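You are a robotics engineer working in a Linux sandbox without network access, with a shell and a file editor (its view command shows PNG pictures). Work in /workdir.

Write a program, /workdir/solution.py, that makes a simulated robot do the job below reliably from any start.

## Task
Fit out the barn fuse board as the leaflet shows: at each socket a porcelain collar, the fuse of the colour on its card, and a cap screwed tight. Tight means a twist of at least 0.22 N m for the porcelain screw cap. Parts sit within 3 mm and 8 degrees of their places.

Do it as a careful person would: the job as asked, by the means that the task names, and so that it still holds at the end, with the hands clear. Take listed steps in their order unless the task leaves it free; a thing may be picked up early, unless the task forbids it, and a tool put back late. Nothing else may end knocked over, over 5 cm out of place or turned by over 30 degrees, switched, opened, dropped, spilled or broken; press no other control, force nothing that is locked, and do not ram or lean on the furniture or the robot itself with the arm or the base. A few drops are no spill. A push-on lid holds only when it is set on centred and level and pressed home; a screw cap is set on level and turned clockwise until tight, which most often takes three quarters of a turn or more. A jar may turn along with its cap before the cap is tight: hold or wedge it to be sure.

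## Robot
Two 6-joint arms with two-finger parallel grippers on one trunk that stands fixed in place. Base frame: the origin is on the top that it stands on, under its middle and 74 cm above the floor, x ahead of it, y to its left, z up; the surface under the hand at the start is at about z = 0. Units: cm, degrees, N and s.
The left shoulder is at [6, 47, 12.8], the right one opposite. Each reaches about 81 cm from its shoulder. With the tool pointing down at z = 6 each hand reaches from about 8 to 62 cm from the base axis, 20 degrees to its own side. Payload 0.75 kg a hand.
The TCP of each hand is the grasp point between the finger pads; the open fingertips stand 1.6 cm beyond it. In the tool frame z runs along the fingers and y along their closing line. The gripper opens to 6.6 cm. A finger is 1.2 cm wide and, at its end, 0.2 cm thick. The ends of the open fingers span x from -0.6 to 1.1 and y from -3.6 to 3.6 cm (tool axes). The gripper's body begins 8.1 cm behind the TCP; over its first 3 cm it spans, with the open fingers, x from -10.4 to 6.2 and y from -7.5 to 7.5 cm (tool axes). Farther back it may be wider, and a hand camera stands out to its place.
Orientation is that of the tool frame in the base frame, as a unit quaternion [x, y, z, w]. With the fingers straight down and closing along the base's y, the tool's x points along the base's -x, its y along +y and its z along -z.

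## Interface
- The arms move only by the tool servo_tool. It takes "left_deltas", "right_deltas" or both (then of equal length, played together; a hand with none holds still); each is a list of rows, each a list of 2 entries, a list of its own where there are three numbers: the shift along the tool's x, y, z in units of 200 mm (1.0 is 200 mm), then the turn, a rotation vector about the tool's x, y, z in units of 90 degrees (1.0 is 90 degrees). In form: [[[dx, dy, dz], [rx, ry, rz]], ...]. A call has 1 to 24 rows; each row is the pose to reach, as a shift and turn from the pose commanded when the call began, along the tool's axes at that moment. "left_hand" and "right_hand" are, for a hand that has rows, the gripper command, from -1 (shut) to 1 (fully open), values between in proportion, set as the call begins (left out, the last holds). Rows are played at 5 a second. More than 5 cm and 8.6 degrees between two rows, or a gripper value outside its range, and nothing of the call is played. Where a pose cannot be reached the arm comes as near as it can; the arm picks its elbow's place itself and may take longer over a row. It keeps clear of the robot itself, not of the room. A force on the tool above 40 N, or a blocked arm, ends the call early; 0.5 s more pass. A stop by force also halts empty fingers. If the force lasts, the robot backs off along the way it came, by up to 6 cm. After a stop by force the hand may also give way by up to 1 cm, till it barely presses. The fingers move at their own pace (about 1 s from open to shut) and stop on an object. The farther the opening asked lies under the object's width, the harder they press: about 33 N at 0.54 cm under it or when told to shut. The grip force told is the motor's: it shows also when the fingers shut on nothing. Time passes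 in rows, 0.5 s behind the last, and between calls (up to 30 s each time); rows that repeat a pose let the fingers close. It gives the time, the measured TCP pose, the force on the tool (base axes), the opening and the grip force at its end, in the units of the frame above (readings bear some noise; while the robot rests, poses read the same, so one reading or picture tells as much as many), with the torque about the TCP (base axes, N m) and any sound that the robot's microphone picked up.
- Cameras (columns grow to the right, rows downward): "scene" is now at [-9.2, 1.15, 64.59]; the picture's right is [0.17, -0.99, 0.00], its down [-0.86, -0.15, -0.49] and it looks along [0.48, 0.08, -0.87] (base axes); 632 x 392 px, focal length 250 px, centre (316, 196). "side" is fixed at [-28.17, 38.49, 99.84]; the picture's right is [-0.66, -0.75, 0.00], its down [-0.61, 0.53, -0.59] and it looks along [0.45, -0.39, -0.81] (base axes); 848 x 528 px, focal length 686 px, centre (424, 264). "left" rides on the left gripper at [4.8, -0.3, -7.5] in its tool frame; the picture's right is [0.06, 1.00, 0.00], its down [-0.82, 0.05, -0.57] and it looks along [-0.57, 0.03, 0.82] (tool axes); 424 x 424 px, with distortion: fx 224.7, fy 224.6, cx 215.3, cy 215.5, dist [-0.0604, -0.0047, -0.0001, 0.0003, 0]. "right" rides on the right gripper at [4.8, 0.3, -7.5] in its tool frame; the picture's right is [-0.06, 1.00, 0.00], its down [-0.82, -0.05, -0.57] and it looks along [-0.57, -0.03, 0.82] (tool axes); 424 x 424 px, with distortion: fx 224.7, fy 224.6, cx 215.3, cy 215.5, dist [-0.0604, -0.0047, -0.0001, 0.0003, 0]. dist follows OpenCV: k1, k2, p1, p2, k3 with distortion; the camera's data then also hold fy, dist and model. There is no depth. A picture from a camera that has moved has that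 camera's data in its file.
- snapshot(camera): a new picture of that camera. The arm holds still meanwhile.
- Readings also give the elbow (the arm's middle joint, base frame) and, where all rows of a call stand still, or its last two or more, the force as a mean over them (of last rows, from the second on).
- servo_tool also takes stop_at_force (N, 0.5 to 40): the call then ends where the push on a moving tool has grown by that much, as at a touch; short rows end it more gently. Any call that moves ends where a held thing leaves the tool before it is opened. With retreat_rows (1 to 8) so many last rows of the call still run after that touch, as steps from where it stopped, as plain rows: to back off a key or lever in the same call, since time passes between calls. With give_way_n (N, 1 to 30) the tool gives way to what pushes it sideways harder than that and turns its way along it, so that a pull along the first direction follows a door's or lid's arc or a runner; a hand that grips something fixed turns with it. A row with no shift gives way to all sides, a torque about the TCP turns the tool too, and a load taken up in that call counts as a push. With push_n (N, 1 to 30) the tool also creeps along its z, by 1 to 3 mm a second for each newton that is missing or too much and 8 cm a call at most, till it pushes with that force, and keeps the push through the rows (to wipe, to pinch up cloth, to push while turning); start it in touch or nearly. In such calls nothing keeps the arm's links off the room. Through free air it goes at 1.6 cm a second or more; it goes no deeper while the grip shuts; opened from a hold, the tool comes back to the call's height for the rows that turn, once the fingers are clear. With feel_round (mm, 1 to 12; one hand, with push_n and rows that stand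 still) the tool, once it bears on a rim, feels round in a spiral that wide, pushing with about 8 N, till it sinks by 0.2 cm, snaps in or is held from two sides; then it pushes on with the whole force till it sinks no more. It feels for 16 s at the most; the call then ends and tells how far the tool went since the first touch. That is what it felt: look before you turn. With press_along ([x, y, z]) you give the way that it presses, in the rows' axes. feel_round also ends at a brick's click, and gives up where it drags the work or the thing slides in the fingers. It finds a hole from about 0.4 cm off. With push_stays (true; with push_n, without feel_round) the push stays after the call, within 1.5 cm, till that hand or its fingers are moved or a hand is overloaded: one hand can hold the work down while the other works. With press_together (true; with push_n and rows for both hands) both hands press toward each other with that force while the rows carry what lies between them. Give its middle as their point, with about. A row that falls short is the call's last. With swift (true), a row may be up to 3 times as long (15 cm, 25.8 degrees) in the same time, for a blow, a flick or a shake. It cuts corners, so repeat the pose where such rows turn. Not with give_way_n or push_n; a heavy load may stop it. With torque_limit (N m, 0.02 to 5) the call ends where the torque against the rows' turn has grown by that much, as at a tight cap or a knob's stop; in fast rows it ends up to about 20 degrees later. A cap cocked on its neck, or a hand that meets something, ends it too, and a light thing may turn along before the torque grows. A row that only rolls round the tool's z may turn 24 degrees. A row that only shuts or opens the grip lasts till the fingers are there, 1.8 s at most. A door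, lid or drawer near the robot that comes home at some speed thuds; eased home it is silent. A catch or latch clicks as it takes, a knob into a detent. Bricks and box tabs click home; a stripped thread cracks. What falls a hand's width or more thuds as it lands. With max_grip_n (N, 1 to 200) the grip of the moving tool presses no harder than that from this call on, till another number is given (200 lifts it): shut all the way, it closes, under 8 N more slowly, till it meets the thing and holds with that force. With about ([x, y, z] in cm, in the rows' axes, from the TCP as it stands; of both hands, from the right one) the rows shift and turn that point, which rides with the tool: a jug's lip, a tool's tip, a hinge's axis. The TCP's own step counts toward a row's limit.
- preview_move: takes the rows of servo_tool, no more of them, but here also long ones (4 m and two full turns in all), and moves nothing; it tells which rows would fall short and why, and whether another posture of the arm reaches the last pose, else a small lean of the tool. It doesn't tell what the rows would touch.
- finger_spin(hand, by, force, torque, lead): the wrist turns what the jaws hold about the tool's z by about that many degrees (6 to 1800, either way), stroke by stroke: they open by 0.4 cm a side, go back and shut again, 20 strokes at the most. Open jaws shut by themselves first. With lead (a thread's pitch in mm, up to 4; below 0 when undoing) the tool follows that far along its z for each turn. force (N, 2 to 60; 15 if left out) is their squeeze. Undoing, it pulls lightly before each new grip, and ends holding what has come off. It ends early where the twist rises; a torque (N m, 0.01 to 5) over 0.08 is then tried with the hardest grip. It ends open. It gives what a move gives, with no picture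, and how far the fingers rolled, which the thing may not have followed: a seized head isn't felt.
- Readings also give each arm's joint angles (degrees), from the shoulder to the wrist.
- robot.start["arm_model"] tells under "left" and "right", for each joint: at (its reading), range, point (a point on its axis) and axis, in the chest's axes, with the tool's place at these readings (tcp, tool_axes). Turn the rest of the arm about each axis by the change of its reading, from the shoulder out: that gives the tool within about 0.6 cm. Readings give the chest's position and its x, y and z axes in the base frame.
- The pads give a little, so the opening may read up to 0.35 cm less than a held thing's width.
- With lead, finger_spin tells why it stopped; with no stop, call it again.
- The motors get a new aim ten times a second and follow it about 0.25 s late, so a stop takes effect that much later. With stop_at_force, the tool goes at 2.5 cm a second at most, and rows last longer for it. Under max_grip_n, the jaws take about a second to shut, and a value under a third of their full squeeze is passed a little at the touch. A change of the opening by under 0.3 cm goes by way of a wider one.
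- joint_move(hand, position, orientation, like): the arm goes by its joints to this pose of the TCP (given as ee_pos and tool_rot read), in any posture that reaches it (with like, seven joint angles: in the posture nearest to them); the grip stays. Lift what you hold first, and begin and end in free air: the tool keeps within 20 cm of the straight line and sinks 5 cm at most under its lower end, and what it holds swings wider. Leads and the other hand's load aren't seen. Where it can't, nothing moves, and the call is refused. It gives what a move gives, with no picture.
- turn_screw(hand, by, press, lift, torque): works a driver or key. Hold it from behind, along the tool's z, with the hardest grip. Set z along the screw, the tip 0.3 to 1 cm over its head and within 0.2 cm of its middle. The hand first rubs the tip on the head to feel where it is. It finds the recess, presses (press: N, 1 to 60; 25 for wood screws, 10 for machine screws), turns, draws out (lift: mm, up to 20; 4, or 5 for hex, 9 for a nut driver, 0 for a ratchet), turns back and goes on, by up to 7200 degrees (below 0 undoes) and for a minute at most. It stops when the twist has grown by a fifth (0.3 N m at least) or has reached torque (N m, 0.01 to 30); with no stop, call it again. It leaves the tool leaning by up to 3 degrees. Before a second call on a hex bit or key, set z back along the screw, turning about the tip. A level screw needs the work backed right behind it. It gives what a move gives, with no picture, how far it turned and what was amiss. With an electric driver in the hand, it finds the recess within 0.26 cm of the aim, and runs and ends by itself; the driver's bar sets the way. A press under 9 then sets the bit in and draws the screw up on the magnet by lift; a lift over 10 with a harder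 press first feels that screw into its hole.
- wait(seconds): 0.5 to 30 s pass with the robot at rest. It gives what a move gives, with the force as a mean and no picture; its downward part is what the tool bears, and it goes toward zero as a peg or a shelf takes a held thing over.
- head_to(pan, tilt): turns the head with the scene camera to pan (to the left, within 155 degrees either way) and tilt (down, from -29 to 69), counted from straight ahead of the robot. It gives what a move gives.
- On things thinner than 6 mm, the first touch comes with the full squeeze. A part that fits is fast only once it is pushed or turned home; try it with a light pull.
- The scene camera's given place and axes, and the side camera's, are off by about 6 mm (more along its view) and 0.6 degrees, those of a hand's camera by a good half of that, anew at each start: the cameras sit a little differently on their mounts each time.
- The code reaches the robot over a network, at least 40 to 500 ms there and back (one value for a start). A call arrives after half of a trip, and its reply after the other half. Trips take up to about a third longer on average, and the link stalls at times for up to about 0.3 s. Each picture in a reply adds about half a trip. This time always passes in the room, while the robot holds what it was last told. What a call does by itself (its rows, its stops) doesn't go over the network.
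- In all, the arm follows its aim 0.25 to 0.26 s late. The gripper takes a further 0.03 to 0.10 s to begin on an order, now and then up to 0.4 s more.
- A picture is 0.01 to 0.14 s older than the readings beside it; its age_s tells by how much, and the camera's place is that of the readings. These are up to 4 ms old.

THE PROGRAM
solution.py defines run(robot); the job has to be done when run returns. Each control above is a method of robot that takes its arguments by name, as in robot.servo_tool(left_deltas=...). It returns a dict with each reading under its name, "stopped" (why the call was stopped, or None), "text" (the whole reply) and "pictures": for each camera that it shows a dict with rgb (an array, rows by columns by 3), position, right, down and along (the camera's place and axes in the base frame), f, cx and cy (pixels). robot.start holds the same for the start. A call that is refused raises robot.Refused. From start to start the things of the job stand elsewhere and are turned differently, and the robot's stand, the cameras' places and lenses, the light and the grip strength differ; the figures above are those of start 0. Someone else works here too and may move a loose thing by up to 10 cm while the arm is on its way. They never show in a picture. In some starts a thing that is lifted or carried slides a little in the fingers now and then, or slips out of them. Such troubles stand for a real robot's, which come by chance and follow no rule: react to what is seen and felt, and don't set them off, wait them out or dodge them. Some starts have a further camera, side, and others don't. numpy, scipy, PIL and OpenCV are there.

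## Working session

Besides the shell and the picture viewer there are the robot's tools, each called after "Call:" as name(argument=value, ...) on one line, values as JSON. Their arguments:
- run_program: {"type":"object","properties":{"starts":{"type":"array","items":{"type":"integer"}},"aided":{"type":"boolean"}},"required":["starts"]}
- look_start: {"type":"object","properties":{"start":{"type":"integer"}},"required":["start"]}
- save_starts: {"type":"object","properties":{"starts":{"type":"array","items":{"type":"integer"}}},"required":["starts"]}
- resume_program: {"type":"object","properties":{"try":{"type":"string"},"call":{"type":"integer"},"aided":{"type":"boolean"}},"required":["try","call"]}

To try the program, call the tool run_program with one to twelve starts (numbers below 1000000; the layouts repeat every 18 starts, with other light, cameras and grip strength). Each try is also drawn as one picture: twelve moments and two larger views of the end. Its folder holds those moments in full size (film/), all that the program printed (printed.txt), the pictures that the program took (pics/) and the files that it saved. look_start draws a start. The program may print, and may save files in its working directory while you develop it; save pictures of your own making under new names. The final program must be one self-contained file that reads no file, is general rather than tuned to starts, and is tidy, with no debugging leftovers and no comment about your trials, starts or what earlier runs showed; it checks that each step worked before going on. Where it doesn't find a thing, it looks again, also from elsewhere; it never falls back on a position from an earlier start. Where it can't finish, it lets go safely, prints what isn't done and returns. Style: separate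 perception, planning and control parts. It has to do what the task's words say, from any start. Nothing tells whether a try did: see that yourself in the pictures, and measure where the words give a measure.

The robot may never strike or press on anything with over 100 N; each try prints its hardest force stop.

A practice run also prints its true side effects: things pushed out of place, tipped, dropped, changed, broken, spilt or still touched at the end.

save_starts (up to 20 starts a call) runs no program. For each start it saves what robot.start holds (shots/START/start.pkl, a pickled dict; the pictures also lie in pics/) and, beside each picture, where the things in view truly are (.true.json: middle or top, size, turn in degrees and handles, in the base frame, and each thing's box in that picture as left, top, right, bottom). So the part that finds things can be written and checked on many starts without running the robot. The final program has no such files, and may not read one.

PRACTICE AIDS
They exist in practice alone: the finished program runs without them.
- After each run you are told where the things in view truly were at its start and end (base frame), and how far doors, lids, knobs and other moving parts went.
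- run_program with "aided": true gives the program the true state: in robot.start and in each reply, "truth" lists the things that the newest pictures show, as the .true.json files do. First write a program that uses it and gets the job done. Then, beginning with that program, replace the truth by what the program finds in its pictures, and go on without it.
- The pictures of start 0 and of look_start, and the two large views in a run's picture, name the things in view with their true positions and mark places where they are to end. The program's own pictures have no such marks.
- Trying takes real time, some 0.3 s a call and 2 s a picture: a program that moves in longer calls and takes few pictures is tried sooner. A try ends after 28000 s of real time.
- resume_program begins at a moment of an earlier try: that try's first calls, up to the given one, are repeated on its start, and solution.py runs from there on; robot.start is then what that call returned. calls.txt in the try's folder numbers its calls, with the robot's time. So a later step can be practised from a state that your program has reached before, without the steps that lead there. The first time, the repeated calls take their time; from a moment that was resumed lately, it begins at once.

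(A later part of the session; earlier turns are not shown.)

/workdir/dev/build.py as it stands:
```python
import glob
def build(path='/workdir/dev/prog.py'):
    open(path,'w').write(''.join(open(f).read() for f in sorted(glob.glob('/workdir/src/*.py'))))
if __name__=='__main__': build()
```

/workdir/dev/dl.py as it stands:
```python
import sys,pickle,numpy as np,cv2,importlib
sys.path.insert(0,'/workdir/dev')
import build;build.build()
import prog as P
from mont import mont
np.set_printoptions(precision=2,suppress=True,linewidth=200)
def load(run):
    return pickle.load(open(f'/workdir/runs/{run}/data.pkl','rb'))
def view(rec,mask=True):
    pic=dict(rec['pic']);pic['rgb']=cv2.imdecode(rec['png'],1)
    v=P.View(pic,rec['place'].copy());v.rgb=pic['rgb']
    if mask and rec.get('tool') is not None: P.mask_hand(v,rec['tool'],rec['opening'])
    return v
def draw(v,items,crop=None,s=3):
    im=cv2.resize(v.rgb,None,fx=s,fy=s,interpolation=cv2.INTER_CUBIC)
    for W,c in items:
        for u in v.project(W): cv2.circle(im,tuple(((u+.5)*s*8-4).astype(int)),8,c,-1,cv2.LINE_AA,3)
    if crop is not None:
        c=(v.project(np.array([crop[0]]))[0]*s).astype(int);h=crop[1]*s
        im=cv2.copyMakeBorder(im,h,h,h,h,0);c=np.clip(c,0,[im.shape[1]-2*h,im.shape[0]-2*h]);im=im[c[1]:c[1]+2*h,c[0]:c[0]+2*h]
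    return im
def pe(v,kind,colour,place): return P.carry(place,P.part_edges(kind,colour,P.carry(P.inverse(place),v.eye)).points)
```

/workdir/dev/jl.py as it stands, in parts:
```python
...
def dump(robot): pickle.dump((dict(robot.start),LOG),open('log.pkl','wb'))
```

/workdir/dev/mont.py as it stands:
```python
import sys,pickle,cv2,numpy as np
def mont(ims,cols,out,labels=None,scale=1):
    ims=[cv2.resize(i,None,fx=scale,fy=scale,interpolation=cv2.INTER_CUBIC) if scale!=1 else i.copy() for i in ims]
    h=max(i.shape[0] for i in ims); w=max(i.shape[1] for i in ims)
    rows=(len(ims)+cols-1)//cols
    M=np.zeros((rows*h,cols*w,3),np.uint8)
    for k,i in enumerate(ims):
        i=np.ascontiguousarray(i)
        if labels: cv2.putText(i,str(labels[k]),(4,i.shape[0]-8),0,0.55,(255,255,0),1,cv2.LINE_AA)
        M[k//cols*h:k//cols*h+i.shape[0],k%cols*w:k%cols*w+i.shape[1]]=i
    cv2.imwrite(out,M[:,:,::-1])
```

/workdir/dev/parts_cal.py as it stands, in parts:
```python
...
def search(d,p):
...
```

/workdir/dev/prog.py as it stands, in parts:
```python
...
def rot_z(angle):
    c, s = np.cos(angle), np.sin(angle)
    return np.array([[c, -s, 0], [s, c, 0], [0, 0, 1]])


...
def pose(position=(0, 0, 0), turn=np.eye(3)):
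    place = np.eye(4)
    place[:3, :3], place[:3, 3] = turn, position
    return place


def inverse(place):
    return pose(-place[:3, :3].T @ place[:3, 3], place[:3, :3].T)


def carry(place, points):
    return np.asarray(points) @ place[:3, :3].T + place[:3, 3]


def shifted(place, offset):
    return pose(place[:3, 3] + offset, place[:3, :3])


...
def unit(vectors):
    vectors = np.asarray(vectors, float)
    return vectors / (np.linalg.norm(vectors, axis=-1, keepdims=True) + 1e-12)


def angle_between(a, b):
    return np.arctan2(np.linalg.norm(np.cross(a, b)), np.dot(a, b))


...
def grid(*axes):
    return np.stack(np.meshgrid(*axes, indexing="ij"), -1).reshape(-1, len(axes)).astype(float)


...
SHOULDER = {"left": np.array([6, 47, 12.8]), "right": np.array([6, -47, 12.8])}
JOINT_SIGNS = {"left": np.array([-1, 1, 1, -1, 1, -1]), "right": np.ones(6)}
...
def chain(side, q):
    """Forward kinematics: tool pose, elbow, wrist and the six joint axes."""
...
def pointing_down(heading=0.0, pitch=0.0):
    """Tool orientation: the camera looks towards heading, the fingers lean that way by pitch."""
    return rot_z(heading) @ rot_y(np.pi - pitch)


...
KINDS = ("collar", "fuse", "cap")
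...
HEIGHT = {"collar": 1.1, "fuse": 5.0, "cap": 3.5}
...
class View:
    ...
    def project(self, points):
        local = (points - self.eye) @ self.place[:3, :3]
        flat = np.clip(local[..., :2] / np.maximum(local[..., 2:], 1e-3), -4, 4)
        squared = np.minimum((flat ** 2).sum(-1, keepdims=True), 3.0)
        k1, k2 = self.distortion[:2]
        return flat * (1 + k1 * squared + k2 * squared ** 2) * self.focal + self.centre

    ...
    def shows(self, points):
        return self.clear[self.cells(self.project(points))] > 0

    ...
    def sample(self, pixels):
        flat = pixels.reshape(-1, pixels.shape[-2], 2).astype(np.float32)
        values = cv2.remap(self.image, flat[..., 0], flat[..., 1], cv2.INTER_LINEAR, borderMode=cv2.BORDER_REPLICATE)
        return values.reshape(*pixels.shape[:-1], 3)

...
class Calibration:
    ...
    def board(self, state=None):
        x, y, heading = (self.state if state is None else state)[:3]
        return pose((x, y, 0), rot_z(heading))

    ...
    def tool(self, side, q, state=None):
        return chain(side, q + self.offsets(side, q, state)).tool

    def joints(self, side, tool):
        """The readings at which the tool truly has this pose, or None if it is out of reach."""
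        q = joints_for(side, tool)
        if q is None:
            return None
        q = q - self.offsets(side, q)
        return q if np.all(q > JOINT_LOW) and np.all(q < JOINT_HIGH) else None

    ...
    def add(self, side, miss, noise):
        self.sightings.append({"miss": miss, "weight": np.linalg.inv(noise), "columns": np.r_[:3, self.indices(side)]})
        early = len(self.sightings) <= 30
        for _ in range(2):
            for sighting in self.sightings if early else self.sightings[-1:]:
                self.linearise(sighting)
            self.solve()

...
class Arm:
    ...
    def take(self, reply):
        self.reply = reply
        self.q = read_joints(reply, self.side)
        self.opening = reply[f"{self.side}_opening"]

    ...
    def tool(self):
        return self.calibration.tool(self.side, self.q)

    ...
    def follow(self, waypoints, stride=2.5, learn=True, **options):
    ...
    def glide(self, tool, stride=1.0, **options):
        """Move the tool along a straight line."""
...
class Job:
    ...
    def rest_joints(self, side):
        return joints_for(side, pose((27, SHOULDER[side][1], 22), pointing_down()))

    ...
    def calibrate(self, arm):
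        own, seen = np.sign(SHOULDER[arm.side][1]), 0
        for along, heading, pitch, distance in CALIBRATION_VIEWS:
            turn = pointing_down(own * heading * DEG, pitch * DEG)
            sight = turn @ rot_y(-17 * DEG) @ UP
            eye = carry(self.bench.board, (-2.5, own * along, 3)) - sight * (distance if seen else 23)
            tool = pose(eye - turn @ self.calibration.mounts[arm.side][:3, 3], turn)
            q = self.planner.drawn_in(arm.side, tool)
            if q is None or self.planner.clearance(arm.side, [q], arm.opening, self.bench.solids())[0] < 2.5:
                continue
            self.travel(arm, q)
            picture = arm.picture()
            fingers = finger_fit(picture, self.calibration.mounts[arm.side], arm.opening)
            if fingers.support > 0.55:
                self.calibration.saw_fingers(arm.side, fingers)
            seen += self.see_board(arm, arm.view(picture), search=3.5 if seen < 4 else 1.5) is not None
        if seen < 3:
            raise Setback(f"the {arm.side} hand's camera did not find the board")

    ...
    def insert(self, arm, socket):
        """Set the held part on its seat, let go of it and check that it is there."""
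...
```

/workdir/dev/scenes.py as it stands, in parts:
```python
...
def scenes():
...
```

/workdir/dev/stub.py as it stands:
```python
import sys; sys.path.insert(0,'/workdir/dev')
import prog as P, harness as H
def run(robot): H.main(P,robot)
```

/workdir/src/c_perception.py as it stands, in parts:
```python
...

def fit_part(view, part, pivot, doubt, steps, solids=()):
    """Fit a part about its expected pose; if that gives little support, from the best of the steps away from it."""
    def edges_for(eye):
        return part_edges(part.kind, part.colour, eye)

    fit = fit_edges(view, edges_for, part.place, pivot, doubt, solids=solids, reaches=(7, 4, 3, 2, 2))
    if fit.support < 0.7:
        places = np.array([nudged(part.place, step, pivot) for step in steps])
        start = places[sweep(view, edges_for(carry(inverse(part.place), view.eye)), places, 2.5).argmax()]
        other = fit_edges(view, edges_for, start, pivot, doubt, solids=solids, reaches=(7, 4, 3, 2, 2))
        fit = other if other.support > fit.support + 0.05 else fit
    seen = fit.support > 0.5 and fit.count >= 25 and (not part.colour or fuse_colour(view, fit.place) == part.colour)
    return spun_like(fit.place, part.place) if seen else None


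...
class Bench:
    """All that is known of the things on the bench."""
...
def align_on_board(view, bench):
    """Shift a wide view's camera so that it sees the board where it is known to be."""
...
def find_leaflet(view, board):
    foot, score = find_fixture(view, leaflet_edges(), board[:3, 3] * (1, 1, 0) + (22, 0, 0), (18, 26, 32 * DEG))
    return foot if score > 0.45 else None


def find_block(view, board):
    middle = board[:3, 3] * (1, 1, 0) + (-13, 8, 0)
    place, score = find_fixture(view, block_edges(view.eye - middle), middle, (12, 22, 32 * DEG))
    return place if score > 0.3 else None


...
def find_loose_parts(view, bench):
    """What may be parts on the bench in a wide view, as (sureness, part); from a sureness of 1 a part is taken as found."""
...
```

```bash
cd /workdir; cat > dev/t_fp.py <<'E'
from dl import *
D=load('013_start22');st=D['state'];board=P.pose((st[0],st[1],0),P.rot_z(st[2]))
ims=[]
for r in [r for r in D['data'] if r['side']=='scene'][1:2]:
    v=view(r);B=P.Bench(board,D['colours'],P.find_leaflet(v,board),P.find_block(v,board));P.align_on_board(v,B)
    F=P.find_loose_parts(v,B)
    for s,p in sorted(F,key=lambda e:-e[0]):
        if s>.5: print(round(s,2),p,p.place[:2,3])
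    ims.append(draw(v,[(P.grid(np.arange(-14,73,2.),[-64,64],[0]),(255,0,255)),(P.grid([-14,72],np.arange(-64,64,2.),[0]),(255,0,255)),(np.array([[52.8,-63.7,0]]),(0,255,255))],s=2))
mont(ims,1,'/workdir/v/fp.png')
E
cd dev; python t_fp.py; cat scenes.py
```

```text
3.2 green fuse [  2.1 -20.3]
2.71 blue fuse [31.15  0.  ]
1.71 red fuse [-1.75 19.25]
1.7 yellow fuse [ 52.85 -63.7 ]
1.68 collar [27.76 32.42]
1.67 collar [29.96 23.41]
1.64 collar [24.84 42.76]
1.61 cap [  7.72 -26.69]
1.61 cap [ 19.89 -18.83]
1.6 collar [18.37 31.4 ]
1.6 cap [ 12.27 -13.34]
1.59 cap [ 30.52 -26.19]
1.32 yellow fuse [39.9  29.75]
0.89 red fuse [ 53.2 -63.7]
0.69 cap [29.01 22.89]
0.67 cap [26.79 31.67]
0.51 collar [70.19  6.66]
from dl import *
import json,glob,os
def scenes():
    if os.path.exists('/workdir/dev/scenes.pkl'): S=pickle.load(open('/workdir/dev/scenes.pkl','rb'))
    else:
        S=[]
        for s in range(18):
            st=pickle.load(open(f'/workdir/shots/{s}/start.pkl','rb'))
            T=json.load(open(glob.glob(f'/workdir/shots/{s}/pics/*scene.true.json')[0]));T=T if isinstance(T,list) else T['things']
            pics=[st['pictures']['scene']]
            if s in (4,6,13,16): pics+=pickle.load(open(f'/workdir/runs/007_start{s}/scene.pkl','rb'))[1][:2]
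            for p in pics:
                v=P.View(p,P.camera_pose(p));f=P.find_board(v)
                if f: S.append((s,p,T,(f[0],f[1],P.find_leaflet(v,f[0]),P.find_block(v,f[0]))))
                else: print('no board',s)
        pickle.dump(S,open('/workdir/dev/scenes.pkl','wb'))
    for s,p,T,b in S:
        v=P.View(p,P.camera_pose(p));v.rgb=p['rgb'];yield s,v,T,P.Bench(*b)
```

View /workdir/v/fp.png

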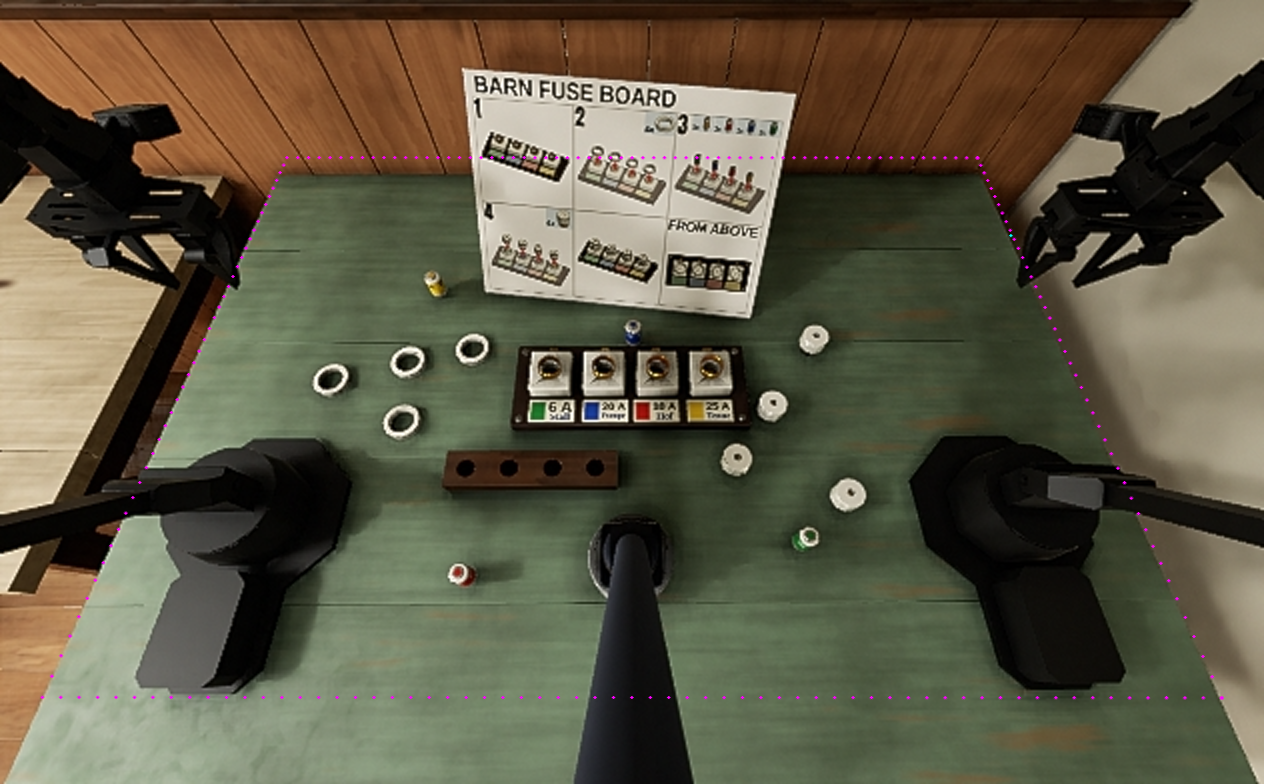

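```bash
cd /workdir; cat > dev/t_edge.py <<'E'
from scenes import *
seen=set()
for s,v,T,B in scenes():
    if s in seen: continue
    seen.add(s)
    xs=np.arange(-20,100,.5);ys=np.arange(-90,90,.5);G=P.grid(xs,ys,[0]);c=v.sample(v.project(G).reshape(len(xs),len(ys),2));ok=v.shows(G).reshape(len(xs),len(ys))
    g=(c[...,1]>c[...,0]*1.05)&(c[...,1]>25)&ok
    fx=g.sum(1)>25;fy=g.sum(0)>14
    print(s,B.board[:2,3].round(),'far',xs[fx].max()-B.board[0,3],'y',ys[fy].min()-B.board[1,3],ys[fy].max()-B.board[1,3])
E
cd dev; python t_edge.py
cat > /workdir/solution.py <<'E'
import sys; sys.path.insert(0,'/workdir/dev')
import prog as P, numpy as np, pickle
from scipy.spatial.transform import Rotation
np.set_printoptions(precision=2,suppress=True,linewidth=200)
def run(robot):
    job=P.Job(robot);rng=np.random.default_rng(0);R=[];F=open('log.txt','w')
    for side,arm in job.arms.items():
        own=np.sign(P.SHOULDER[side][1])
        rest=P.chain(side,job.rest_joints(side)).tool
        arm.glide(P.shifted(rest,P.UP*max(0,arm.tool[2,3]-rest[2,3])),2.0)
    for side,arm in job.arms.items():
        own=np.sign(P.SHOULDER[side][1])
        def resync():
            q0=arm.q.copy();t=P.chain(side,arm.sent).tool;c=arm.reply['clock']
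            like=np.insert(arm.sent/P.DEG*P.JOINT_SIGNS[side],2,0)
            r=robot.joint_move(hand=side,position=t[:3,3].tolist(),orientation=Rotation.from_matrix(t[:3,:3]).as_quat().tolist(),like=like.tolist())
            arm.take(r);print('resync',r['clock']-c,np.degrees(arm.q-q0),np.degrees(arm.q-arm.sent),r['stopped'],[l for l in r['text'].split('\n') if not l.startswith(('left_','right_','chest','head','clock'))],file=F,flush=True)
        resync()
        for k in range(34):
            while True:
                p=np.array([rng.uniform(14,42),own*rng.uniform(-8,52),rng.uniform(13,20)])
                h=np.arctan2(*(p-P.SHOULDER[side])[1::-1])
                q=job.calibration.joints(side,P.pose(p,P.pointing_down(h+rng.uniform(-1,1),rng.uniform(0,.3))))
                if q is not None and np.hypot(*p[:2])>26 and np.linalg.norm((p-P.SHOULDER[side])[:2])>20 and (p[0]<33 or abs(p[1])>30) and all(np.hypot(*P.chain(side,x).tool[:2,3])>24 and (P.chain(side,x).tool[0,3]<35 or abs(P.chain(side,x).tool[1,3])>30) and P.chain(side,x).tool[2,3]>10 for x in np.linspace(arm.q,q,8)[1:]): break
            arm.lead=np.array([-arm.FRICTION,arm.FRICTION])
            for goal in (q,job.calibration.joints(side,P.shifted(job.calibration.tool(side,q),-2.5*P.UP))):
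                q0=arm.q.copy();arm.follow([goal],2.5 if goal is q else 1.0,learn=False)
                R.append((side,q0,goal,arm.sent.copy(),arm.q.copy(),arm.rising.copy()))
            if k%11==10: resync()
        arm.follow([job.rest_joints(side)])
    pickle.dump(R,open('moves.pkl','wb'))
E
```

```text
0 [25.  6.] far 43.3 y -64.6 65.9
1 [41. -0.] far 44.0 y -65.3 65.2
2 [35.  4.] far 42.9 y -64.5 64.0
3 [34.  4.] far 41.5 y -64.5 63.0
4 [25. -0.] far 44.0 y -64.3 65.7
5 [29.  0.] far 43.1 y -63.2 65.3
6 [39. -5.] far 37.0 y -62.9 64.1
7 [40.  4.] far 43.3 y -64.7 64.3
8 [29.  0.] far 41.5 y -65.0 64.5
9 [26. -0.] far 35.5 y -65.8 65.7
10 [30.  4.] far 43.7 y -65.7 64.8
11 [41.  0.] far 43.0 y -65.2 65.8
12 [24.  0.] far 25.500000000000004 y -60.2 46.8
13 [31.  5.] far 44.0 y -65.7 65.8
14 [37. -5.] far 42.9 y -65.3 65.7
15 [25. -5.] far 42.4 y -63.8 64.7
16 [40. -0.] far 42.1 y -63.8 63.7
17 [42. -1.] far 44.199999999999996 y -65.9 65.6
```

Call:
run_program(starts=[19,24,25,34], aided=true)

```text
start 19: the program ran to its end; ended at 363 s after 150 calls; force stops 0; side effects: none; picture: runs/014_start19/film.png
truly, at the start (base frame, cm): porcelain collar middle [34.8, 22.5, 0.6], turned 89.0 degrees; green fuse cartridge middle [46.2, -17.7, 2.5], turned 149.0 degrees; porcelain collar middle [45.5, 28.0, 0.6], turned 123.0 degrees; blue fuse cartridge middle [14.9, 13.8, 2.5], turned -47.0 degrees; porcelain collar middle [51.2, 9.8, 0.6], turned 145.0 degrees; red fuse cartridge middle [52.8, -7.1, 2.5], turned -143.0 degrees; porcelain collar middle [59.7, 38.1, 0.6], turned 62.0 degrees; yellow fuse cartridge middle [21.4, -4.4, 2.5], turned 124.0 degrees; porcelain screw cap middle [17.3, -17.2, 1.7], turned 44.0 degrees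; porcelain screw cap middle [24.0, -23.7, 1.7], turned -45.0 degrees; porcelain screw cap middle [35.7, -24.8, 1.7], turned 26.0 degrees; porcelain screw cap middle [30.7, -39.1, 1.7], turned 23.0 degrees; fuse block middle [26.5, 13.0, 1.1], turned -90.0 degrees; fuse board leaflet middle [68.3, 6.0, 13.3], turned -88.0 degrees
truly, at the end (base frame, cm): porcelain collar middle [34.8, 22.5, 0.6], turned 89.0 degrees; green fuse cartridge middle [46.2, -17.7, 2.5], turned 149.0 degrees; porcelain collar middle [45.5, 28.0, 0.6], turned 123.0 degrees; blue fuse cartridge middle [14.9, 13.8, 2.5], turned -47.0 degrees; porcelain collar middle [51.2, 9.8, 0.6], turned 145.0 degrees; red fuse cartridge middle [52.8, -7.1, 2.5], turned -143.0 degrees; porcelain collar middle [59.7, 38.1, 0.6], turned 62.0 degrees; yellow fuse cartridge middle [21.4, -4.4, 2.5], turned 124.0 degrees; porcelain screw cap middle [17.3, -17.2, 1.7], turned 44.0 degrees; porcelain screw cap middle [24.0, -23.7, 1.7], turned -45.0 degrees; porcelain screw cap middle [35.7, -24.8, 1.7], turned 26.0 degrees; porcelain screw cap middle [30.7, -39.1, 1.7], turned 23.0 degrees; fuse block middle [26.5, 13.0, 1.1], turned -90.0 degrees

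start 24: the program ran to its end; ended at 373 s after 150 calls; force stops 0; side effects: none; picture: runs/014_start24/film.png
truly, at the start (base frame, cm): porcelain collar middle [39.6, 17.2, 0.6], turned 123.0 degrees; green fuse cartridge middle [54.7, 7.7, 2.5], turned -101.0 degrees; porcelain collar middle [36.4, 24.8, 0.6], turned 84.0 degrees; blue fuse cartridge middle [28.0, 28.0, 2.5], turned 35.0 degrees; porcelain collar middle [52.9, 18.3, 0.6], turned -135.0 degrees; red fuse cartridge middle [24.2, -6.5, 2.5], turned -25.0 degrees; porcelain collar middle [40.4, 32.5, 0.6], turned -155.0 degrees; yellow fuse cartridge middle [50.5, -10.9, 2.5], turned 53.0 degrees; porcelain screw cap middle [21.8, -34.4, 1.7], turned 91.0 degrees; porcelain screw cap middle [37.7, -33.8, 1.7], turned 177.0 degrees; porcelain screw cap middle [29.5, -23.8, 1.7], turned 65.0 degrees; porcelain screw cap middle [28.2, -32.1, 1.7], turned -159.0 degrees; fuse block middle [26.5, 8.0, 1.1], turned -90.0 degrees; fuse board leaflet middle [69.5, -11.8, 13.3], turned -96.0 degrees
truly, at the end (base frame, cm): porcelain collar middle [39.6, 17.2, 0.6], turned 123.0 degrees; green fuse cartridge middle [54.7, 7.7, 2.5], turned -101.0 degrees; porcelain collar middle [36.4, 24.8, 0.6], turned 84.0 degrees; blue fuse cartridge middle [28.0, 28.0, 2.5], turned 35.0 degrees; porcelain collar middle [52.9, 18.3, 0.6], turned -135.0 degrees; red fuse cartridge middle [24.2, -6.5, 2.5], turned -25.0 degrees; porcelain collar middle [40.4, 32.5, 0.6], turned -155.0 degrees; yellow fuse cartridge middle [50.5, -10.9, 2.5], turned 53.0 degrees; porcelain screw cap middle [21.8, -34.4, 1.7], turned 91.0 degrees; porcelain screw cap middle [37.7, -33.8, 1.7], turned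 177.0 degrees; porcelain screw cap middle [29.5, -23.8, 1.7], turned 65.0 degrees; porcelain screw cap middle [28.2, -32.1, 1.7], turned -159.0 degrees; fuse block middle [26.5, 8.0, 1.1], turned -90.0 degrees

start 25: the program ran to its end; ended at 339 s after 150 calls; force stops 0; side effects: none; picture: runs/014_start25/film.png
truly, at the start (base frame, cm): porcelain collar middle [30.8, 34.1, 0.6], turned -50.0 degrees; green fuse cartridge middle [43.4, -13.6, 2.5], turned 37.0 degrees; porcelain collar middle [39.1, 38.1, 0.6], turned -57.0 degrees; blue fuse cartridge middle [14.9, 18.2, 2.5], turned -48.0 degrees; porcelain collar middle [39.6, 28.5, 0.6], turned 124.0 degrees; red fuse cartridge middle [27.5, -22.5, 2.5], turned 101.0 degrees; porcelain collar middle [56.1, 37.4, 0.6], turned -109.0 degrees; yellow fuse cartridge middle [20.0, 11.8, 2.5], turned -114.0 degrees; porcelain screw cap middle [17.7, -6.4, 1.7], turned 172.0 degrees; porcelain screw cap middle [17.4, -17.5, 1.7], turned 116.0 degrees; porcelain screw cap middle [46.3, -19.8, 1.7], turned 128.0 degrees; porcelain screw cap middle [24.2, -34.3, 1.7], turned 105.0 degrees; fuse block middle [26.5, 18.0, 1.1], turned -90.0 degrees
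truly, at the end (base frame, cm): porcelain collar middle [30.8, 34.1, 0.6], turned -50.0 degrees; green fuse cartridge middle [43.4, -13.6, 2.5], turned 37.0 degrees; porcelain collar middle [39.1, 38.1, 0.6], turned -57.0 degrees; blue fuse cartridge middle [14.9, 18.2, 2.5], turned -48.0 degrees; porcelain collar middle [39.6, 28.5, 0.6], turned 124.0 degrees; red fuse cartridge middle [27.5, -22.5, 2.5], turned 101.0 degrees; porcelain collar middle [56.1, 37.4, 0.6], turned -109.0 degrees; yellow fuse cartridge middle [20.0, 11.8, 2.5], turned -114.0 degrees; porcelain screw cap middle [17.7, -6.4, 1.7], turned 172.0 degrees; porcelain screw cap middle [17.4, -17.5, 1.7], turned 116.0 degrees; porcelain screw cap middle [46.3, -19.8, 1.7], turned 128.0 degrees; porcelain screw cap middle [24.2, -34.3, 1.7], turned 105.0 degrees; fuse block middle [26.5, 18.0, 1.1], turned -90.0 degrees

start 34: the program ran to its end; ended at 361 s after 151 calls; force stops 0; side effects: none; picture: runs/014_start34/film.png
truly, at the start (base frame, cm): porcelain collar middle [39.8, 22.1, 0.6], turned -6.0 degrees; green fuse cartridge middle [50.2, 1.7, 2.5], turned 81.0 degrees; porcelain collar middle [41.0, 30.5, 0.6], turned 90.0 degrees; blue fuse cartridge middle [29.1, 29.4, 2.5], turned -81.0 degrees; porcelain collar middle [48.9, 21.1, 0.6], turned 27.0 degrees; red fuse cartridge middle [22.9, -4.2, 2.5], turned 79.0 degrees; porcelain collar middle [51.2, 31.5, 0.6], turned -50.0 degrees; yellow fuse cartridge middle [16.3, 4.7, 2.5], turned 115.0 degrees; porcelain screw cap middle [24.5, -23.5, 1.7], turned -130.0 degrees; porcelain screw cap middle [19.3, -31.0, 1.7], turned 30.0 degrees; porcelain screw cap middle [35.5, -23.3, 1.7], turned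 145.0 degrees; porcelain screw cap middle [37.9, -35.8, 1.7], turned 180.0 degrees; fuse block middle [26.5, 13.0, 1.1], turned -90.0 degrees; fuse board leaflet middle [70.2, 7.6, 13.3], turned -87.0 degrees
truly, at the end (base frame, cm): porcelain collar middle [39.8, 22.1, 0.6], turned -6.0 degrees; green fuse cartridge middle [50.2, 1.7, 2.5], turned 81.0 degrees; porcelain collar middle [41.0, 30.5, 0.6], turned 90.0 degrees; blue fuse cartridge middle [29.1, 29.4, 2.5], turned -81.0 degrees; porcelain collar middle [48.9, 21.1, 0.6], turned 27.0 degrees; red fuse cartridge middle [22.9, -4.2, 2.5], turned 79.0 degrees; porcelain collar middle [51.2, 31.5, 0.6], turned -50.0 degrees; yellow fuse cartridge middle [16.3, 4.7, 2.5], turned 115.0 degrees; porcelain screw cap middle [24.5, -23.5, 1.7], turned -130.0 degrees; porcelain screw cap middle [19.3, -31.0, 1.7], turned 30.0 degrees; porcelain screw cap middle [35.5, -23.3, 1.7], turned 145.0 degrees; porcelain screw cap middle [37.9, -35.8, 1.7], turned 180.0 degrees; fuse block middle [26.5, 13.0, 1.1], turned -90.0 degrees
```

```bash
cd /workdir; cp dev/stub.py solution.py; cut -c1-260 runs/014_start19/log.txt; cat > dev/t_sag.py <<'E'
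from dl import *
DEG=P.DEG
def loads(side,q):
    L=P.chain(side,q);S=P.SHOULDER[side];mid=L.wrist+10*L.tool[:3,2]
    out=np.zeros(6);piv=[S,S,L.elbow,L.wrist,L.wrist,L.wrist]
    pts=[(S+L.elbow)/2,(L.elbow+L.wrist)/2,mid];m=[1,.8,1]
    first=[1,2,5]
    for p,mm,f in zip(pts,m,first):
        for j in range(f+1): out[j]+=mm*L.axes[j]@np.cross(p-piv[j],-P.UP)
    return out
for run in (19,24,25,34):
    R=pickle.load(open(f'/workdir/runs/014_start{run}/moves.pkl','rb'))
    for side in P.SIDES:
        r=[x for x in R if x[0]==side];print(run,side,end=' ')
        for j in range(6):
            y=np.array([(x[4]-x[3])[j] for x in r])/DEG;d=np.array([1 if x[5][j] else -1 for x in r]);g=np.array([loads(side,x[4])[j] for x in r])/100
            big=np.array([abs((x[2]-x[1])[j])>1*DEG for x in r])
            if j in(1,2,4):
                A=np.c_[np.ones(len(y)),-d,g,-d*np.abs(g)] if j==1 else np.c_[np.ones(len(y)),-d,g]
            else: A=np.c_[np.ones(len(y)),-d]
            c=np.linalg.lstsq(A[big],y[big],rcond=None)[0];print(f'j{j+1}',c,f'{np.std((y-A@c)[big]):.2f}',end=' | ')
        print()
print(np.ptp([loads(x[0],x[4]) for x in R],axis=0)/100,np.mean([loads(x[0],x[4]) for x in R],axis=0)/100)
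E
cd dev; python t_sag.py
```

```text
resync 6.5 [-0.3  -0.05  0.15  0.27  0.19 -0.29] [ 0.02  0.11  0.19  0.06 -0.18  0.16] None []
resync 0.9000000000000057 [-0.    0.1   0.03  0.01 -0.   -0.  ] [-0.18  0.2   0.13 -0.15  0.2   0.15] None []
resync 0.9000000000000057 [ 0.01 -0.01  0.05  0.01 -0.03  0.  ] [-0.09  0.22  0.   -0.47  0.31  0.48] None []
resync 0.9000000000000057 [-0.01 -0.    0.13 -0.02 -0.24  0.01] [ 0.15  0.23  0.04  0.12  0.28 -0.12] None []
resync 181.70000000000002 [ 0.71 -0.05  0.36 -0.73  0.26  0.31] [-0.06 -0.04  0.68  0.01 -0.14 -0.28] None []
resync 0.8999999999999773 [-0.1   0.18  0.01  0.04  0.02 -0.1 ] [0.19 0.3  0.01 0.09 0.39 0.07] None []
resync 0.8999999999999773 [ 0.02  0.    0.03  0.01 -0.01  0.01] [-0.28  0.17  0.07  0.28  0.19 -0.16] None []
resync 0.8999999999999773 [-0.02 -0.01  0.17  0.02 -0.01  0.1 ] [-0.17  0.77 -0.04  0.01  0.15  0.04] None []
19 left j1 [-0.01  0.15] 0.15 | j2 [0.01 0.1  1.45 0.93] 0.14 | j3 [-0.46  0.38  2.13] 0.18 | j4 [-0.04  0.16] 0.14 | j5 [0.06 0.24 0.85] 0.17 | j6 [-0.03  0.18] 0.26 | 
19 right j1 [-0.03  0.16] 0.18 | j2 [0.23 0.18 0.77 0.59] 0.10 | j3 [-0.85  0.46  3.2 ] 0.15 | j4 [0.01 0.16] 0.15 | j5 [0.06 0.21 1.73] 0.18 | j6 [-0.1   0.17] 0.24 | 
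24 left j1 [-0.04  0.14] 0.14 | j2 [0.06 0.1  1.24 0.87] 0.14 | j3 [0.17 0.42 0.6 ] 0.16 | j4 [0.02 0.13] 0.14 | j5 [0.07 0.14 4.88] 0.17 | j6 [-0.04  0.23] 0.24 | 
24 right j1 [0.01 0.11] 0.16 | j2 [0.16 0.19 1.1  0.59] 0.13 | j3 [-0.68  0.44  2.58] 0.15 | j4 [-0.03  0.18] 0.12 | j5 [ 0.12  0.15 -0.2 ] 0.16 | j6 [0.   0.21] 0.22 | 
25 left j1 [0.   0.17] 0.12 | j2 [0.12 0.19 1.17 0.65] 0.11 | j3 [0.3  0.39 0.38] 0.15 | j4 [-0.02  0.12] 0.14 | j5 [0.04 0.16 4.19] 0.14 | j6 [0.02 0.21] 0.24 | 
25 right j1 [-0.04  0.08] 0.13 | j2 [0.09 0.06 1.27 1.02] 0.11 | j3 [-0.75  0.45  2.9 ] 0.13 | j4 [0.06 0.14] 0.12 | j5 [0.07 0.17 1.02] 0.16 | j6 [-0.07  0.16] 0.22 | 
34 left j1 [0.01 0.11] 0.16 | j2 [0.07 0.11 1.32 0.88] 0.15 | j3 [0.15 0.51 0.75] 0.17 | j4 [-0.06  0.14] 0.14 | j5 [0.04 0.16 2.82] 0.18 | j6 [0.03 0.15] 0.21 | 
34 right j1 [-0.02  0.13] 0.16 | j2 [0.17 0.18 1.07 0.67] 0.12 | j3 [-0.99  0.32  3.44] 0.16 | j4 [0.04 0.15] 0.15 | j5 [ 0.07  0.2  -1.46] 0.17 | j6 [-0.04  0.17] 0.25 | 
[0.   0.76 0.07 0.05 0.03 0.  ] [ 0.    0.41  0.41  0.    0.01 -0.  ]
```

```bash
cd /workdir; cat > dev/stats.py <<'E'
import sys,re,glob,numpy as np
np.set_printoptions(precision=2,suppress=True,linewidth=200)
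def nums(s): return [float(x) for x in re.findall(r'-?\d+\.?\d*(?:e-?\d+)?',s)]
for f in sorted(glob.glob(f'/workdir/runs/{sys.argv[1]}_*/log.txt')):
    L=open(f).read().split('\n');out=[];cur=None;slides=[];tw=[]
    for i,l in enumerate(L):
        if 'STEP pick' in l: first=None
        if 'STEP insert' in l: cur=dict(n0=int(nums(l)[0]),pi=[],fit=[])
        if 'SEE_HELD' in l:
            m=re.search(r'SEE_HELD ([a-z ]+) \[(.*?)\] \[(.*?)\]',l);v=np.array(nums(m[2])+nums(m[3]));name=m[1]
            if first is None: first=v
            d=v-first
            if np.abs(d[:3]).max()>.25 or np.abs(d[3:]).max()>3.5: slides.append((l.split(']')[0],name,d));first=v
        if cur and 'PRESS_IN' in l:
            k=0
            while ' move ' in L[i-1-k]: k+=1
            cur['pi'].append('T' if 'True' in l else 'F');cur['n1']=int(nums(l)[0])
        if cur and 'SEE_FITTED' in l:
            cur['fit'].append('y' if 'True' in l else 'n')
            if len(cur['fit'])==2 or 'STEP' in L[i+1]:
                out.append(f"{name.split()[-1][:3]}{abs(first[3]):.0f}:{cur['n1']-cur['n0']}{''.join(cur['pi'])}{''.join(cur['fit'])}");cur=None
        if 'TURN_CAP True' in l: tw.append(nums(l)[-1])
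    print(f.split('/')[-2],*out,'tw',tw)
    for s in slides: print('    slide',*s)
    for l in L:
        if 'SETBACK' in l or ('REPLY' in l and 'torque grew' not in l): print('   ',l[:170])
E
python dev/stats.py 013
```

```text
013_start18 col0:13Tyy col1:11Tyy col0:7Tyy col0:7Tyy fus0:7TTyy fus0:13TTyy fus0:8TTyy fus0:10TTyy cap28:9TTyy cap12:12TTyy cap0:7TTyy cap0:10TTyy tw [0.45, 0.46, 0.42, 0.43]
013_start19 col29:14Tyy col30:37FFTyy col0:8Tyy col31:23FTyy fus30:13TTyy fus1:12TTyy fus0:6TTyy fus22:7TTyy cap24:6TTyy cap21:12TTyy cap0:8TTyy cap0:11TTyy tw [0.42, 0.51, 0.45, 0.47]
    slide [94 208s collar [ 0.15 -0.01 -0.06 -8.8  -0.8 ]
    slide [107 231s collar [ 0.05  0.02  0.03 -8.9  -1.4 ]
    slide [165 319s collar [  0.18  -0.02  -0.04 -18.8    1.8 ]
    slide [225 425s blue fuse [-0.02 -0.11  0.26  0.1   1.7 ]
    slide [308 570s cap [ 0.23  0.    0.04 -3.6   0.1 ]
013_start20 col12:10Tyy col15:14FTyy col0:7Tyy col0:8Tyy fus0:7TTyy fus0:9TTyy fus0:7TTyy fus0:6TTyy cap1:9TTyy cap22:11TTyy cap1:13TTyy cap0:8TTyy tw [0.45, 0.47, 0.52, 0.45]
    slide [87 185s collar [  0.19  -0.02  -0.06 -14.3   -0.6 ]
013_start21 col30:24FTyy col0:12Tyy col14:20FTyy col0:8Tyy fus12:13TTyy fus0:10TTyy fus0:10TTyy fus0:6TTyy cap0:10TTyy cap21:10TTyy cap11:11TTyy cap0:8TTyy tw [0.45, 0.43, 0.43, 0.48]
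    slide [64 153s collar [  0.12  -0.02   0.01 -18.     0.6 ]
    slide [127 245s collar [  0.22  -0.03  -0.15 -13.     0.1 ]
    [460 873s] SETBACK ('the fingers did not close on the cap',) ['work', 'attempt', 'g', 'tighten']
    [602 1200s] REPLY servo_tool None ["right hand out of reach, approached as far as the arm can: row 1 (row 1: the arm can't take that pose from this posture; short by 0.0 
013_start22 col12:11Tyy col1:7Tyy col1:6Tyy col1:7Tyy fus22:9TTyy fus0:9TTyy fus1:12TTyy fus22:13TTyy cap12:10TTyy cap0:11TTyy cap0:7TTyy cap0:6TTyy tw [0.43, 0.56, 0.43, 0.47]
    [215 421s] SETBACK ('the yellow fuse is not where it stood',) ['fit', 'g', 'pick', 'see_standing']
013_start23 col22:9Tyy col1:10Tyy col1:6Tyy col1:6Tyy fus0:7TTyy fus0:10TTyy fus1:11TTyy fus0:9TTyy cap21:8TTny cap12:12TTyy cap0:6TTyy cap1:9TTyy tw [0.45, 0.43, 0.49, 0.43]
013_start24 col1:8Tyy col38:28FTny col12:11Tyy col20:23FTny fus0:9TTyy fus0:6TTyy fus12:13TTyy fus22:6TTyy cap22:8TTyy cap12:7TTyy cap0:6TTyy cap0:7TTyy tw [0.44, 0.42, 0.48, 0.44]
    slide [112 255s collar [  0.14   0.01  -0.05 -16.8   -0.7 ]
    slide [179 373s collar [  0.17  -0.04   0.01 -19.8    1.4 ]
013_start25 col12:7Tyy col0:8Tyy col0:8Tyy col0:6Tyy fus0:7TTyy fus0:10TTyy fus12:10TTyy fus12:10TTyy cap0:8TTyy cap21:10TTyy cap12:11TTyy cap0:11TTyy tw [0.42, 0.49, 0.45, 0.46]
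    slide [59 144s collar [ 0.05  0.    0.   -6.9   0.2 ]
    slide [79 185s collar [ 0.04 -0.03 -0.02 -3.6   1.1 ]
    [75 179s] SETBACK ('the collar does not go onto its socket',) ['g', 'fit', 'g', 'insert']
```

```bash
cd /workdir; cat > dev/t_bias.py <<'E'
from dl import *
import glob
rows=[]
for f in sorted(glob.glob('/workdir/runs/01[23]_*/data.pkl'))[4:]:
    D=load(f.split('/')[-2]);st=D['state'];Bd=P.pose((st[0],st[1],0),P.rot_z(st[2]));Bt=P.pose((round(st[0]/5)*5,round(st[1]/5)*5,0))
    for r in D['data']:
        if r['caller']!='aim' or not r['truth']: continue
        fp=[x for x in r['fits'] if x[0]=='fit_part'];fb=[x for x in r['fits'] if x[0]=='see_board']
        if not fp or not fb or fb[0][2]<.5: continue
        kind=r['held'][0];part=r['place']@max(fp,key=lambda x:x[2])[1];board=r['place']@fb[0][1]
        mid=P.carry(part,P.UP*P.HEIGHT[kind]/2)
        T=[t for t in r['truth'] if {'cap':'screw cap','fuse':'cartridge','collar':'collar'}[kind] in t['name']]
        if not T: continue
        t=np.array(min(T,key=lambda t:np.linalg.norm(mid-t['centre']))['centre'])
        if np.linalg.norm(t-mid)>1.2: continue
        true=P.carry(P.inverse(Bt),t);h=P.unit(-r['tool'][:3,0]*[1,1,0]);H=np.array([h,np.cross(P.UP,h),P.UP])
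        e1=H@(P.carry(P.inverse(board),mid)-true);e2=H@(P.carry(P.inverse(Bd),mid)-true)
        rows.append((P.KINDS.index(kind),np.degrees(P.angle_between(r['tool'][:3,2],-P.UP)),*e1,*e2))
R=np.array(rows)
for k in range(3):
    for lo,hi in((0,6),(6,17),(17,26),(26,60)):
        m=(R[:,0]==k)&(R[:,1]>=lo)&(R[:,1]<hi)
        if m.sum(): print(P.KINDS[k],lo,m.sum(),'visual',R[m,2:5].mean(0),R[m,2:5].std(0),'calib',R[m,5:].mean(0),R[m,5:].std(0))
E
cd dev; python t_bias.py; cd ..;  awk -F'[][ ]' '$2>=79 && $2<=88' runs/013_start20/log.txt | cut -c1-180 | grep -vE "(fit fit_part)";  awk -F'[][ ]' '$2>=54 && $2<=65' runs/013_start21/log.txt | cut -c1-180 | grep -vE "(fit fit_part)"
```

```text
collar 0 47 visual [-0.09 -0.   -0.02] [0.04 0.04 0.05] calib [-0.11 -0.01 -0.02] [0.06 0.08 0.06]
collar 6 19 visual [-0.12  0.   -0.04] [0.07 0.04 0.05] calib [-0.1   0.01 -0.07] [0.07 0.06 0.05]
collar 17 11 visual [-0.09 -0.01 -0.09] [0.09 0.03 0.07] calib [-0.04 -0.   -0.14] [0.09 0.06 0.09]
collar 26 9 visual [-0.04 -0.01 -0.13] [0.04 0.04 0.04] calib [-0.04  0.   -0.15] [0.05 0.05 0.04]
fuse 0 46 visual [ 0.04  0.01 -0.04] [0.04 0.03 0.06] calib [ 0.02 -0.01  0.01] [0.09 0.06 0.05]
fuse 6 8 visual [ 0.04  0.02 -0.06] [0.04 0.03 0.03] calib [ 0.07  0.01 -0.06] [0.03 0.03 0.04]
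fuse 17 8 visual [ 0.1  -0.02 -0.1 ] [0.04 0.03 0.03] calib [ 0.14 -0.03 -0.08] [0.06 0.03 0.04]
fuse 26 2 visual [ 0.06 -0.03 -0.08] [0.02 0.05 0.03] calib [ 0.17  0.06 -0.13] [0.01 0.04 0.05]
cap 0 36 visual [-0.    0.03 -0.14] [0.05 0.04 0.05] calib [-0.04  0.03 -0.08] [0.06 0.06 0.06]
cap 6 12 visual [-0.01  0.01 -0.17] [0.06 0.04 0.07] calib [-0.03  0.01 -0.18] [0.04 0.05 0.04]
cap 17 14 visual [-0.05 -0.01 -0.18] [0.04 0.05 0.07] calib [-0.01  0.   -0.17] [0.05 0.05 0.06]
cap 26 2 visual [-0.05 -0.06 -0.06] [0.04 0.02 0.  ] calib [-0.06 -0.07 -0.1 ] [0.04 0.04 0.01]
[79 168s] SEE_HELD collar [ 0.16 -0.02  1.8 ] [-0.3  1.2] world [35.37  0.9   6.77] [-0.3 -0.3] ([35.3, 1.3, 6.8], 2)
[79 168s] fit see_board sup 0.93 n 206 [ 0.07 -0.01 -0.05] [-0.1 -0.1 -0.1]
[80 170s]   move l 0.59 to [35.2  0.7  7.5] err [ 0.04 -0.01 -0.02] dq [-0.13 -0.21  1.41 -0.35 -1.4   0.36] eq [ 0.    0.1  -0.15  0.08  0.06 -0.1 ]
[81 170s] SEE_HELD collar [ 0.17 -0.01  1.79] [-0.5  0.7] world [35.15  0.74  6.22] [-0.2 -0.6] ([35.1, 1.2, 6.3], 2)
[81 170s] fit see_board sup 0.95 n 214 [ 0.05 -0.03 -0.07] [-0.1  0.  -0.1]
[82 173s]   move l 2.02 to [35.2  0.7  5.5] err [ 0.18 -0.06  1.18] dq [ 0.18  0.09  3.71 -0.47 -4.28  0.26] eq [ 0.05 -0.82 -0.76  0.2   0.78  0.25]
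[83 177s]   move l 1.20 to [35.2  0.7  5.5] err [ 0.12 -0.    1.06] dq [-0.05  0.82  0.76 -0.2  -0.78 -0.25] eq [ 0.14 -0.82 -0.55 -0.1   0.77 -0.02]
[85 183s]   move l 1.07 to [35.2  0.7  5.5] err [0.04 0.02 0.92] dq [-0.14  0.82  0.55  0.1  -0.77  0.02] eq [ 0.01 -0.83 -0.24  0.11  0.57  0.16]
[85 183s] PRESS_IN False 4.17 [0.06 0.02 4.63] [2.4, -5.0, 7.9]
[86 185s]   move l 1.45 to [35.3  0.7  7.8] err [-0.05  0.02 -0.33] dq [-0.   -0.49 -1.89  0.02  2.39  0.04] eq [-0.09  0.4  -0.1   0.15  0.14  0.03]
[87 185s] SEE_HELD collar [ 0.36 -0.01  1.7 ] [-14.6  -0.2] world [35.07  0.83  6.33] [11.4 -7.8] ([35.1, 1.3, 6.4], 13)
[87 185s] fit see_board sup 0.94 n 212 [ 0.05 -0.01 -0.05] [-0.1  0.1 -0.1]
[88 187s]   move l 0.28 to [35.   0.9  7.4] err [ 0.03  0.07 -0.02] dq [ -2.35 -10.45  20.07   7.1  -21.95  -5.78] eq [ 0.11 -0.12  0.25 -0.12 -0.2   0.15]
[54 135s]   move l 0.34 to [35.3 -5.8  7.3] err [ 0.1  -0.02 -0.2 ] dq [-0.05 -0.14 -0.19 -0.24 -0.17  0.15] eq [ 0.07  0.3  -0.18  0.02 -0.08  0.22]
[55 135s] SEE_HELD collar [ 0.27 -0.03  1.59] [-13.2   0.4] world [35.55 -5.9   6.04] [ 0.5 -0.2] ([35.3, -6.2, 6.1], 1)
[55 135s] fit see_board sup 0.90 n 76 [ 0.11 -0.05 -0.09] [0.1 0.5 0. ]
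[56 136s]   move l 0.22 to [35.3 -5.8  7.1] err [ 0.12  0.01 -0.09] dq [-0.25 -0.65  1.23  0.23 -0.84 -0.51] eq [ 0.1   0.22 -0.26 -0.    0.06  0.17]
[57 138s]   move l 0.15 to [35.3 -5.8  7.1] err [ 0.12  0.02 -0.08] dq [-0.1  -0.22  0.26  0.   -0.06 -0.17] eq [ 0.08  0.19 -0.22  0.09  0.09  0.21]
[58 138s]   move l 0.14 to [35.3 -5.8  7.1] err [ 0.06 -0.01 -0.05] dq [-0.08 -0.19  0.22 -0.09 -0.09 -0.21] eq [ 0.02  0.18 -0.23  0.08  0.07  0.02]
[59 141s]   move l 1.81 to [35.3 -5.8  5.3] err [ 0.02 -0.18  1.17] dq [-0.02  0.39  2.74 -0.   -3.14 -0.27] eq [-0.01 -0.78 -0.64 -0.19  0.52  0.09]
[60 145s]   move l 1.18 to [35.3 -5.8  5.3] err [ 0.05 -0.2   1.21] dq [ 0.01  0.78  0.64  0.19 -0.52 -0.09] eq [-0.04 -0.88 -0.52 -0.01  0.33 -0.15]
[62 152s]   move l 1.22 to [35.3 -5.8  5.3] err [ 0.07 -0.21  1.22] dq [ 0.04  0.88  0.52  0.01 -0.33  0.15] eq [-0.05 -1.01 -0.26  0.05  0.04  0.01]
[62 152s] PRESS_IN False 4.17 [ 0.08 -0.24  4.94] [6.2, -11.4, 6.9]
[63 153s]   move l 1.15 to [35.3 -6.   7.6] err [-0.17 -0.03 -0.14] dq [ 0.   -0.3  -1.64 -0.05  1.94  0.16] eq [-0.19  0.24 -0.23  0.1   0.36 -0.31]
[64 153s] SEE_HELD collar [ 0.36 -0.03  1.66] [-30.4   0.7] world [35.39 -6.24  6.28] [ 13. -12.] ([35.1, -6.4, 6.5], 18)
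[64 153s] fit see_board sup 0.90 n 87 [ 0.04 -0.05 -0.1 ] [ 0.1  0.5 -0. ]
[65 156s]   move l 0.70 to [34.9 -5.5  7.3] err [ 0.06  0.23 -0.21] dq [ -2.23 -13.07  28.9   12.01 -31.42 -11.07] eq [ 0.14 -0.07  0.45  0.04 -0.09 -0.38]
```

```bash
cd /workdir; cat > dev/t_bias2.py <<'E'
from dl import *
ims=[]
for run,n in(('013_start20',81),('013_start21',55),('013_start25',53),('013_start18',None)):
    D=load(run)
    r=[r for r in D['data'] if (r['n']==n if n else r['caller']=='insert' and r['held'][0]=='collar')][-1];v=view(r)
    fp=max([x for x in r['fits'] if x[0] in('fit_part','fit_on_socket')],key=lambda x:x[2]);pl=r['place']@fp[1]
    W=P.pe if 0 else pe(v,'collar',None,pl)
    ims.append(draw(v,[(W[v.shows(W)],(255,0,255))],(pl[:3,3]+[0,0,.5],68),5))
mont(ims,2,'/workdir/v/b2.png')
E
cd dev; python t_bias2.py
```

```text
(no output)
```

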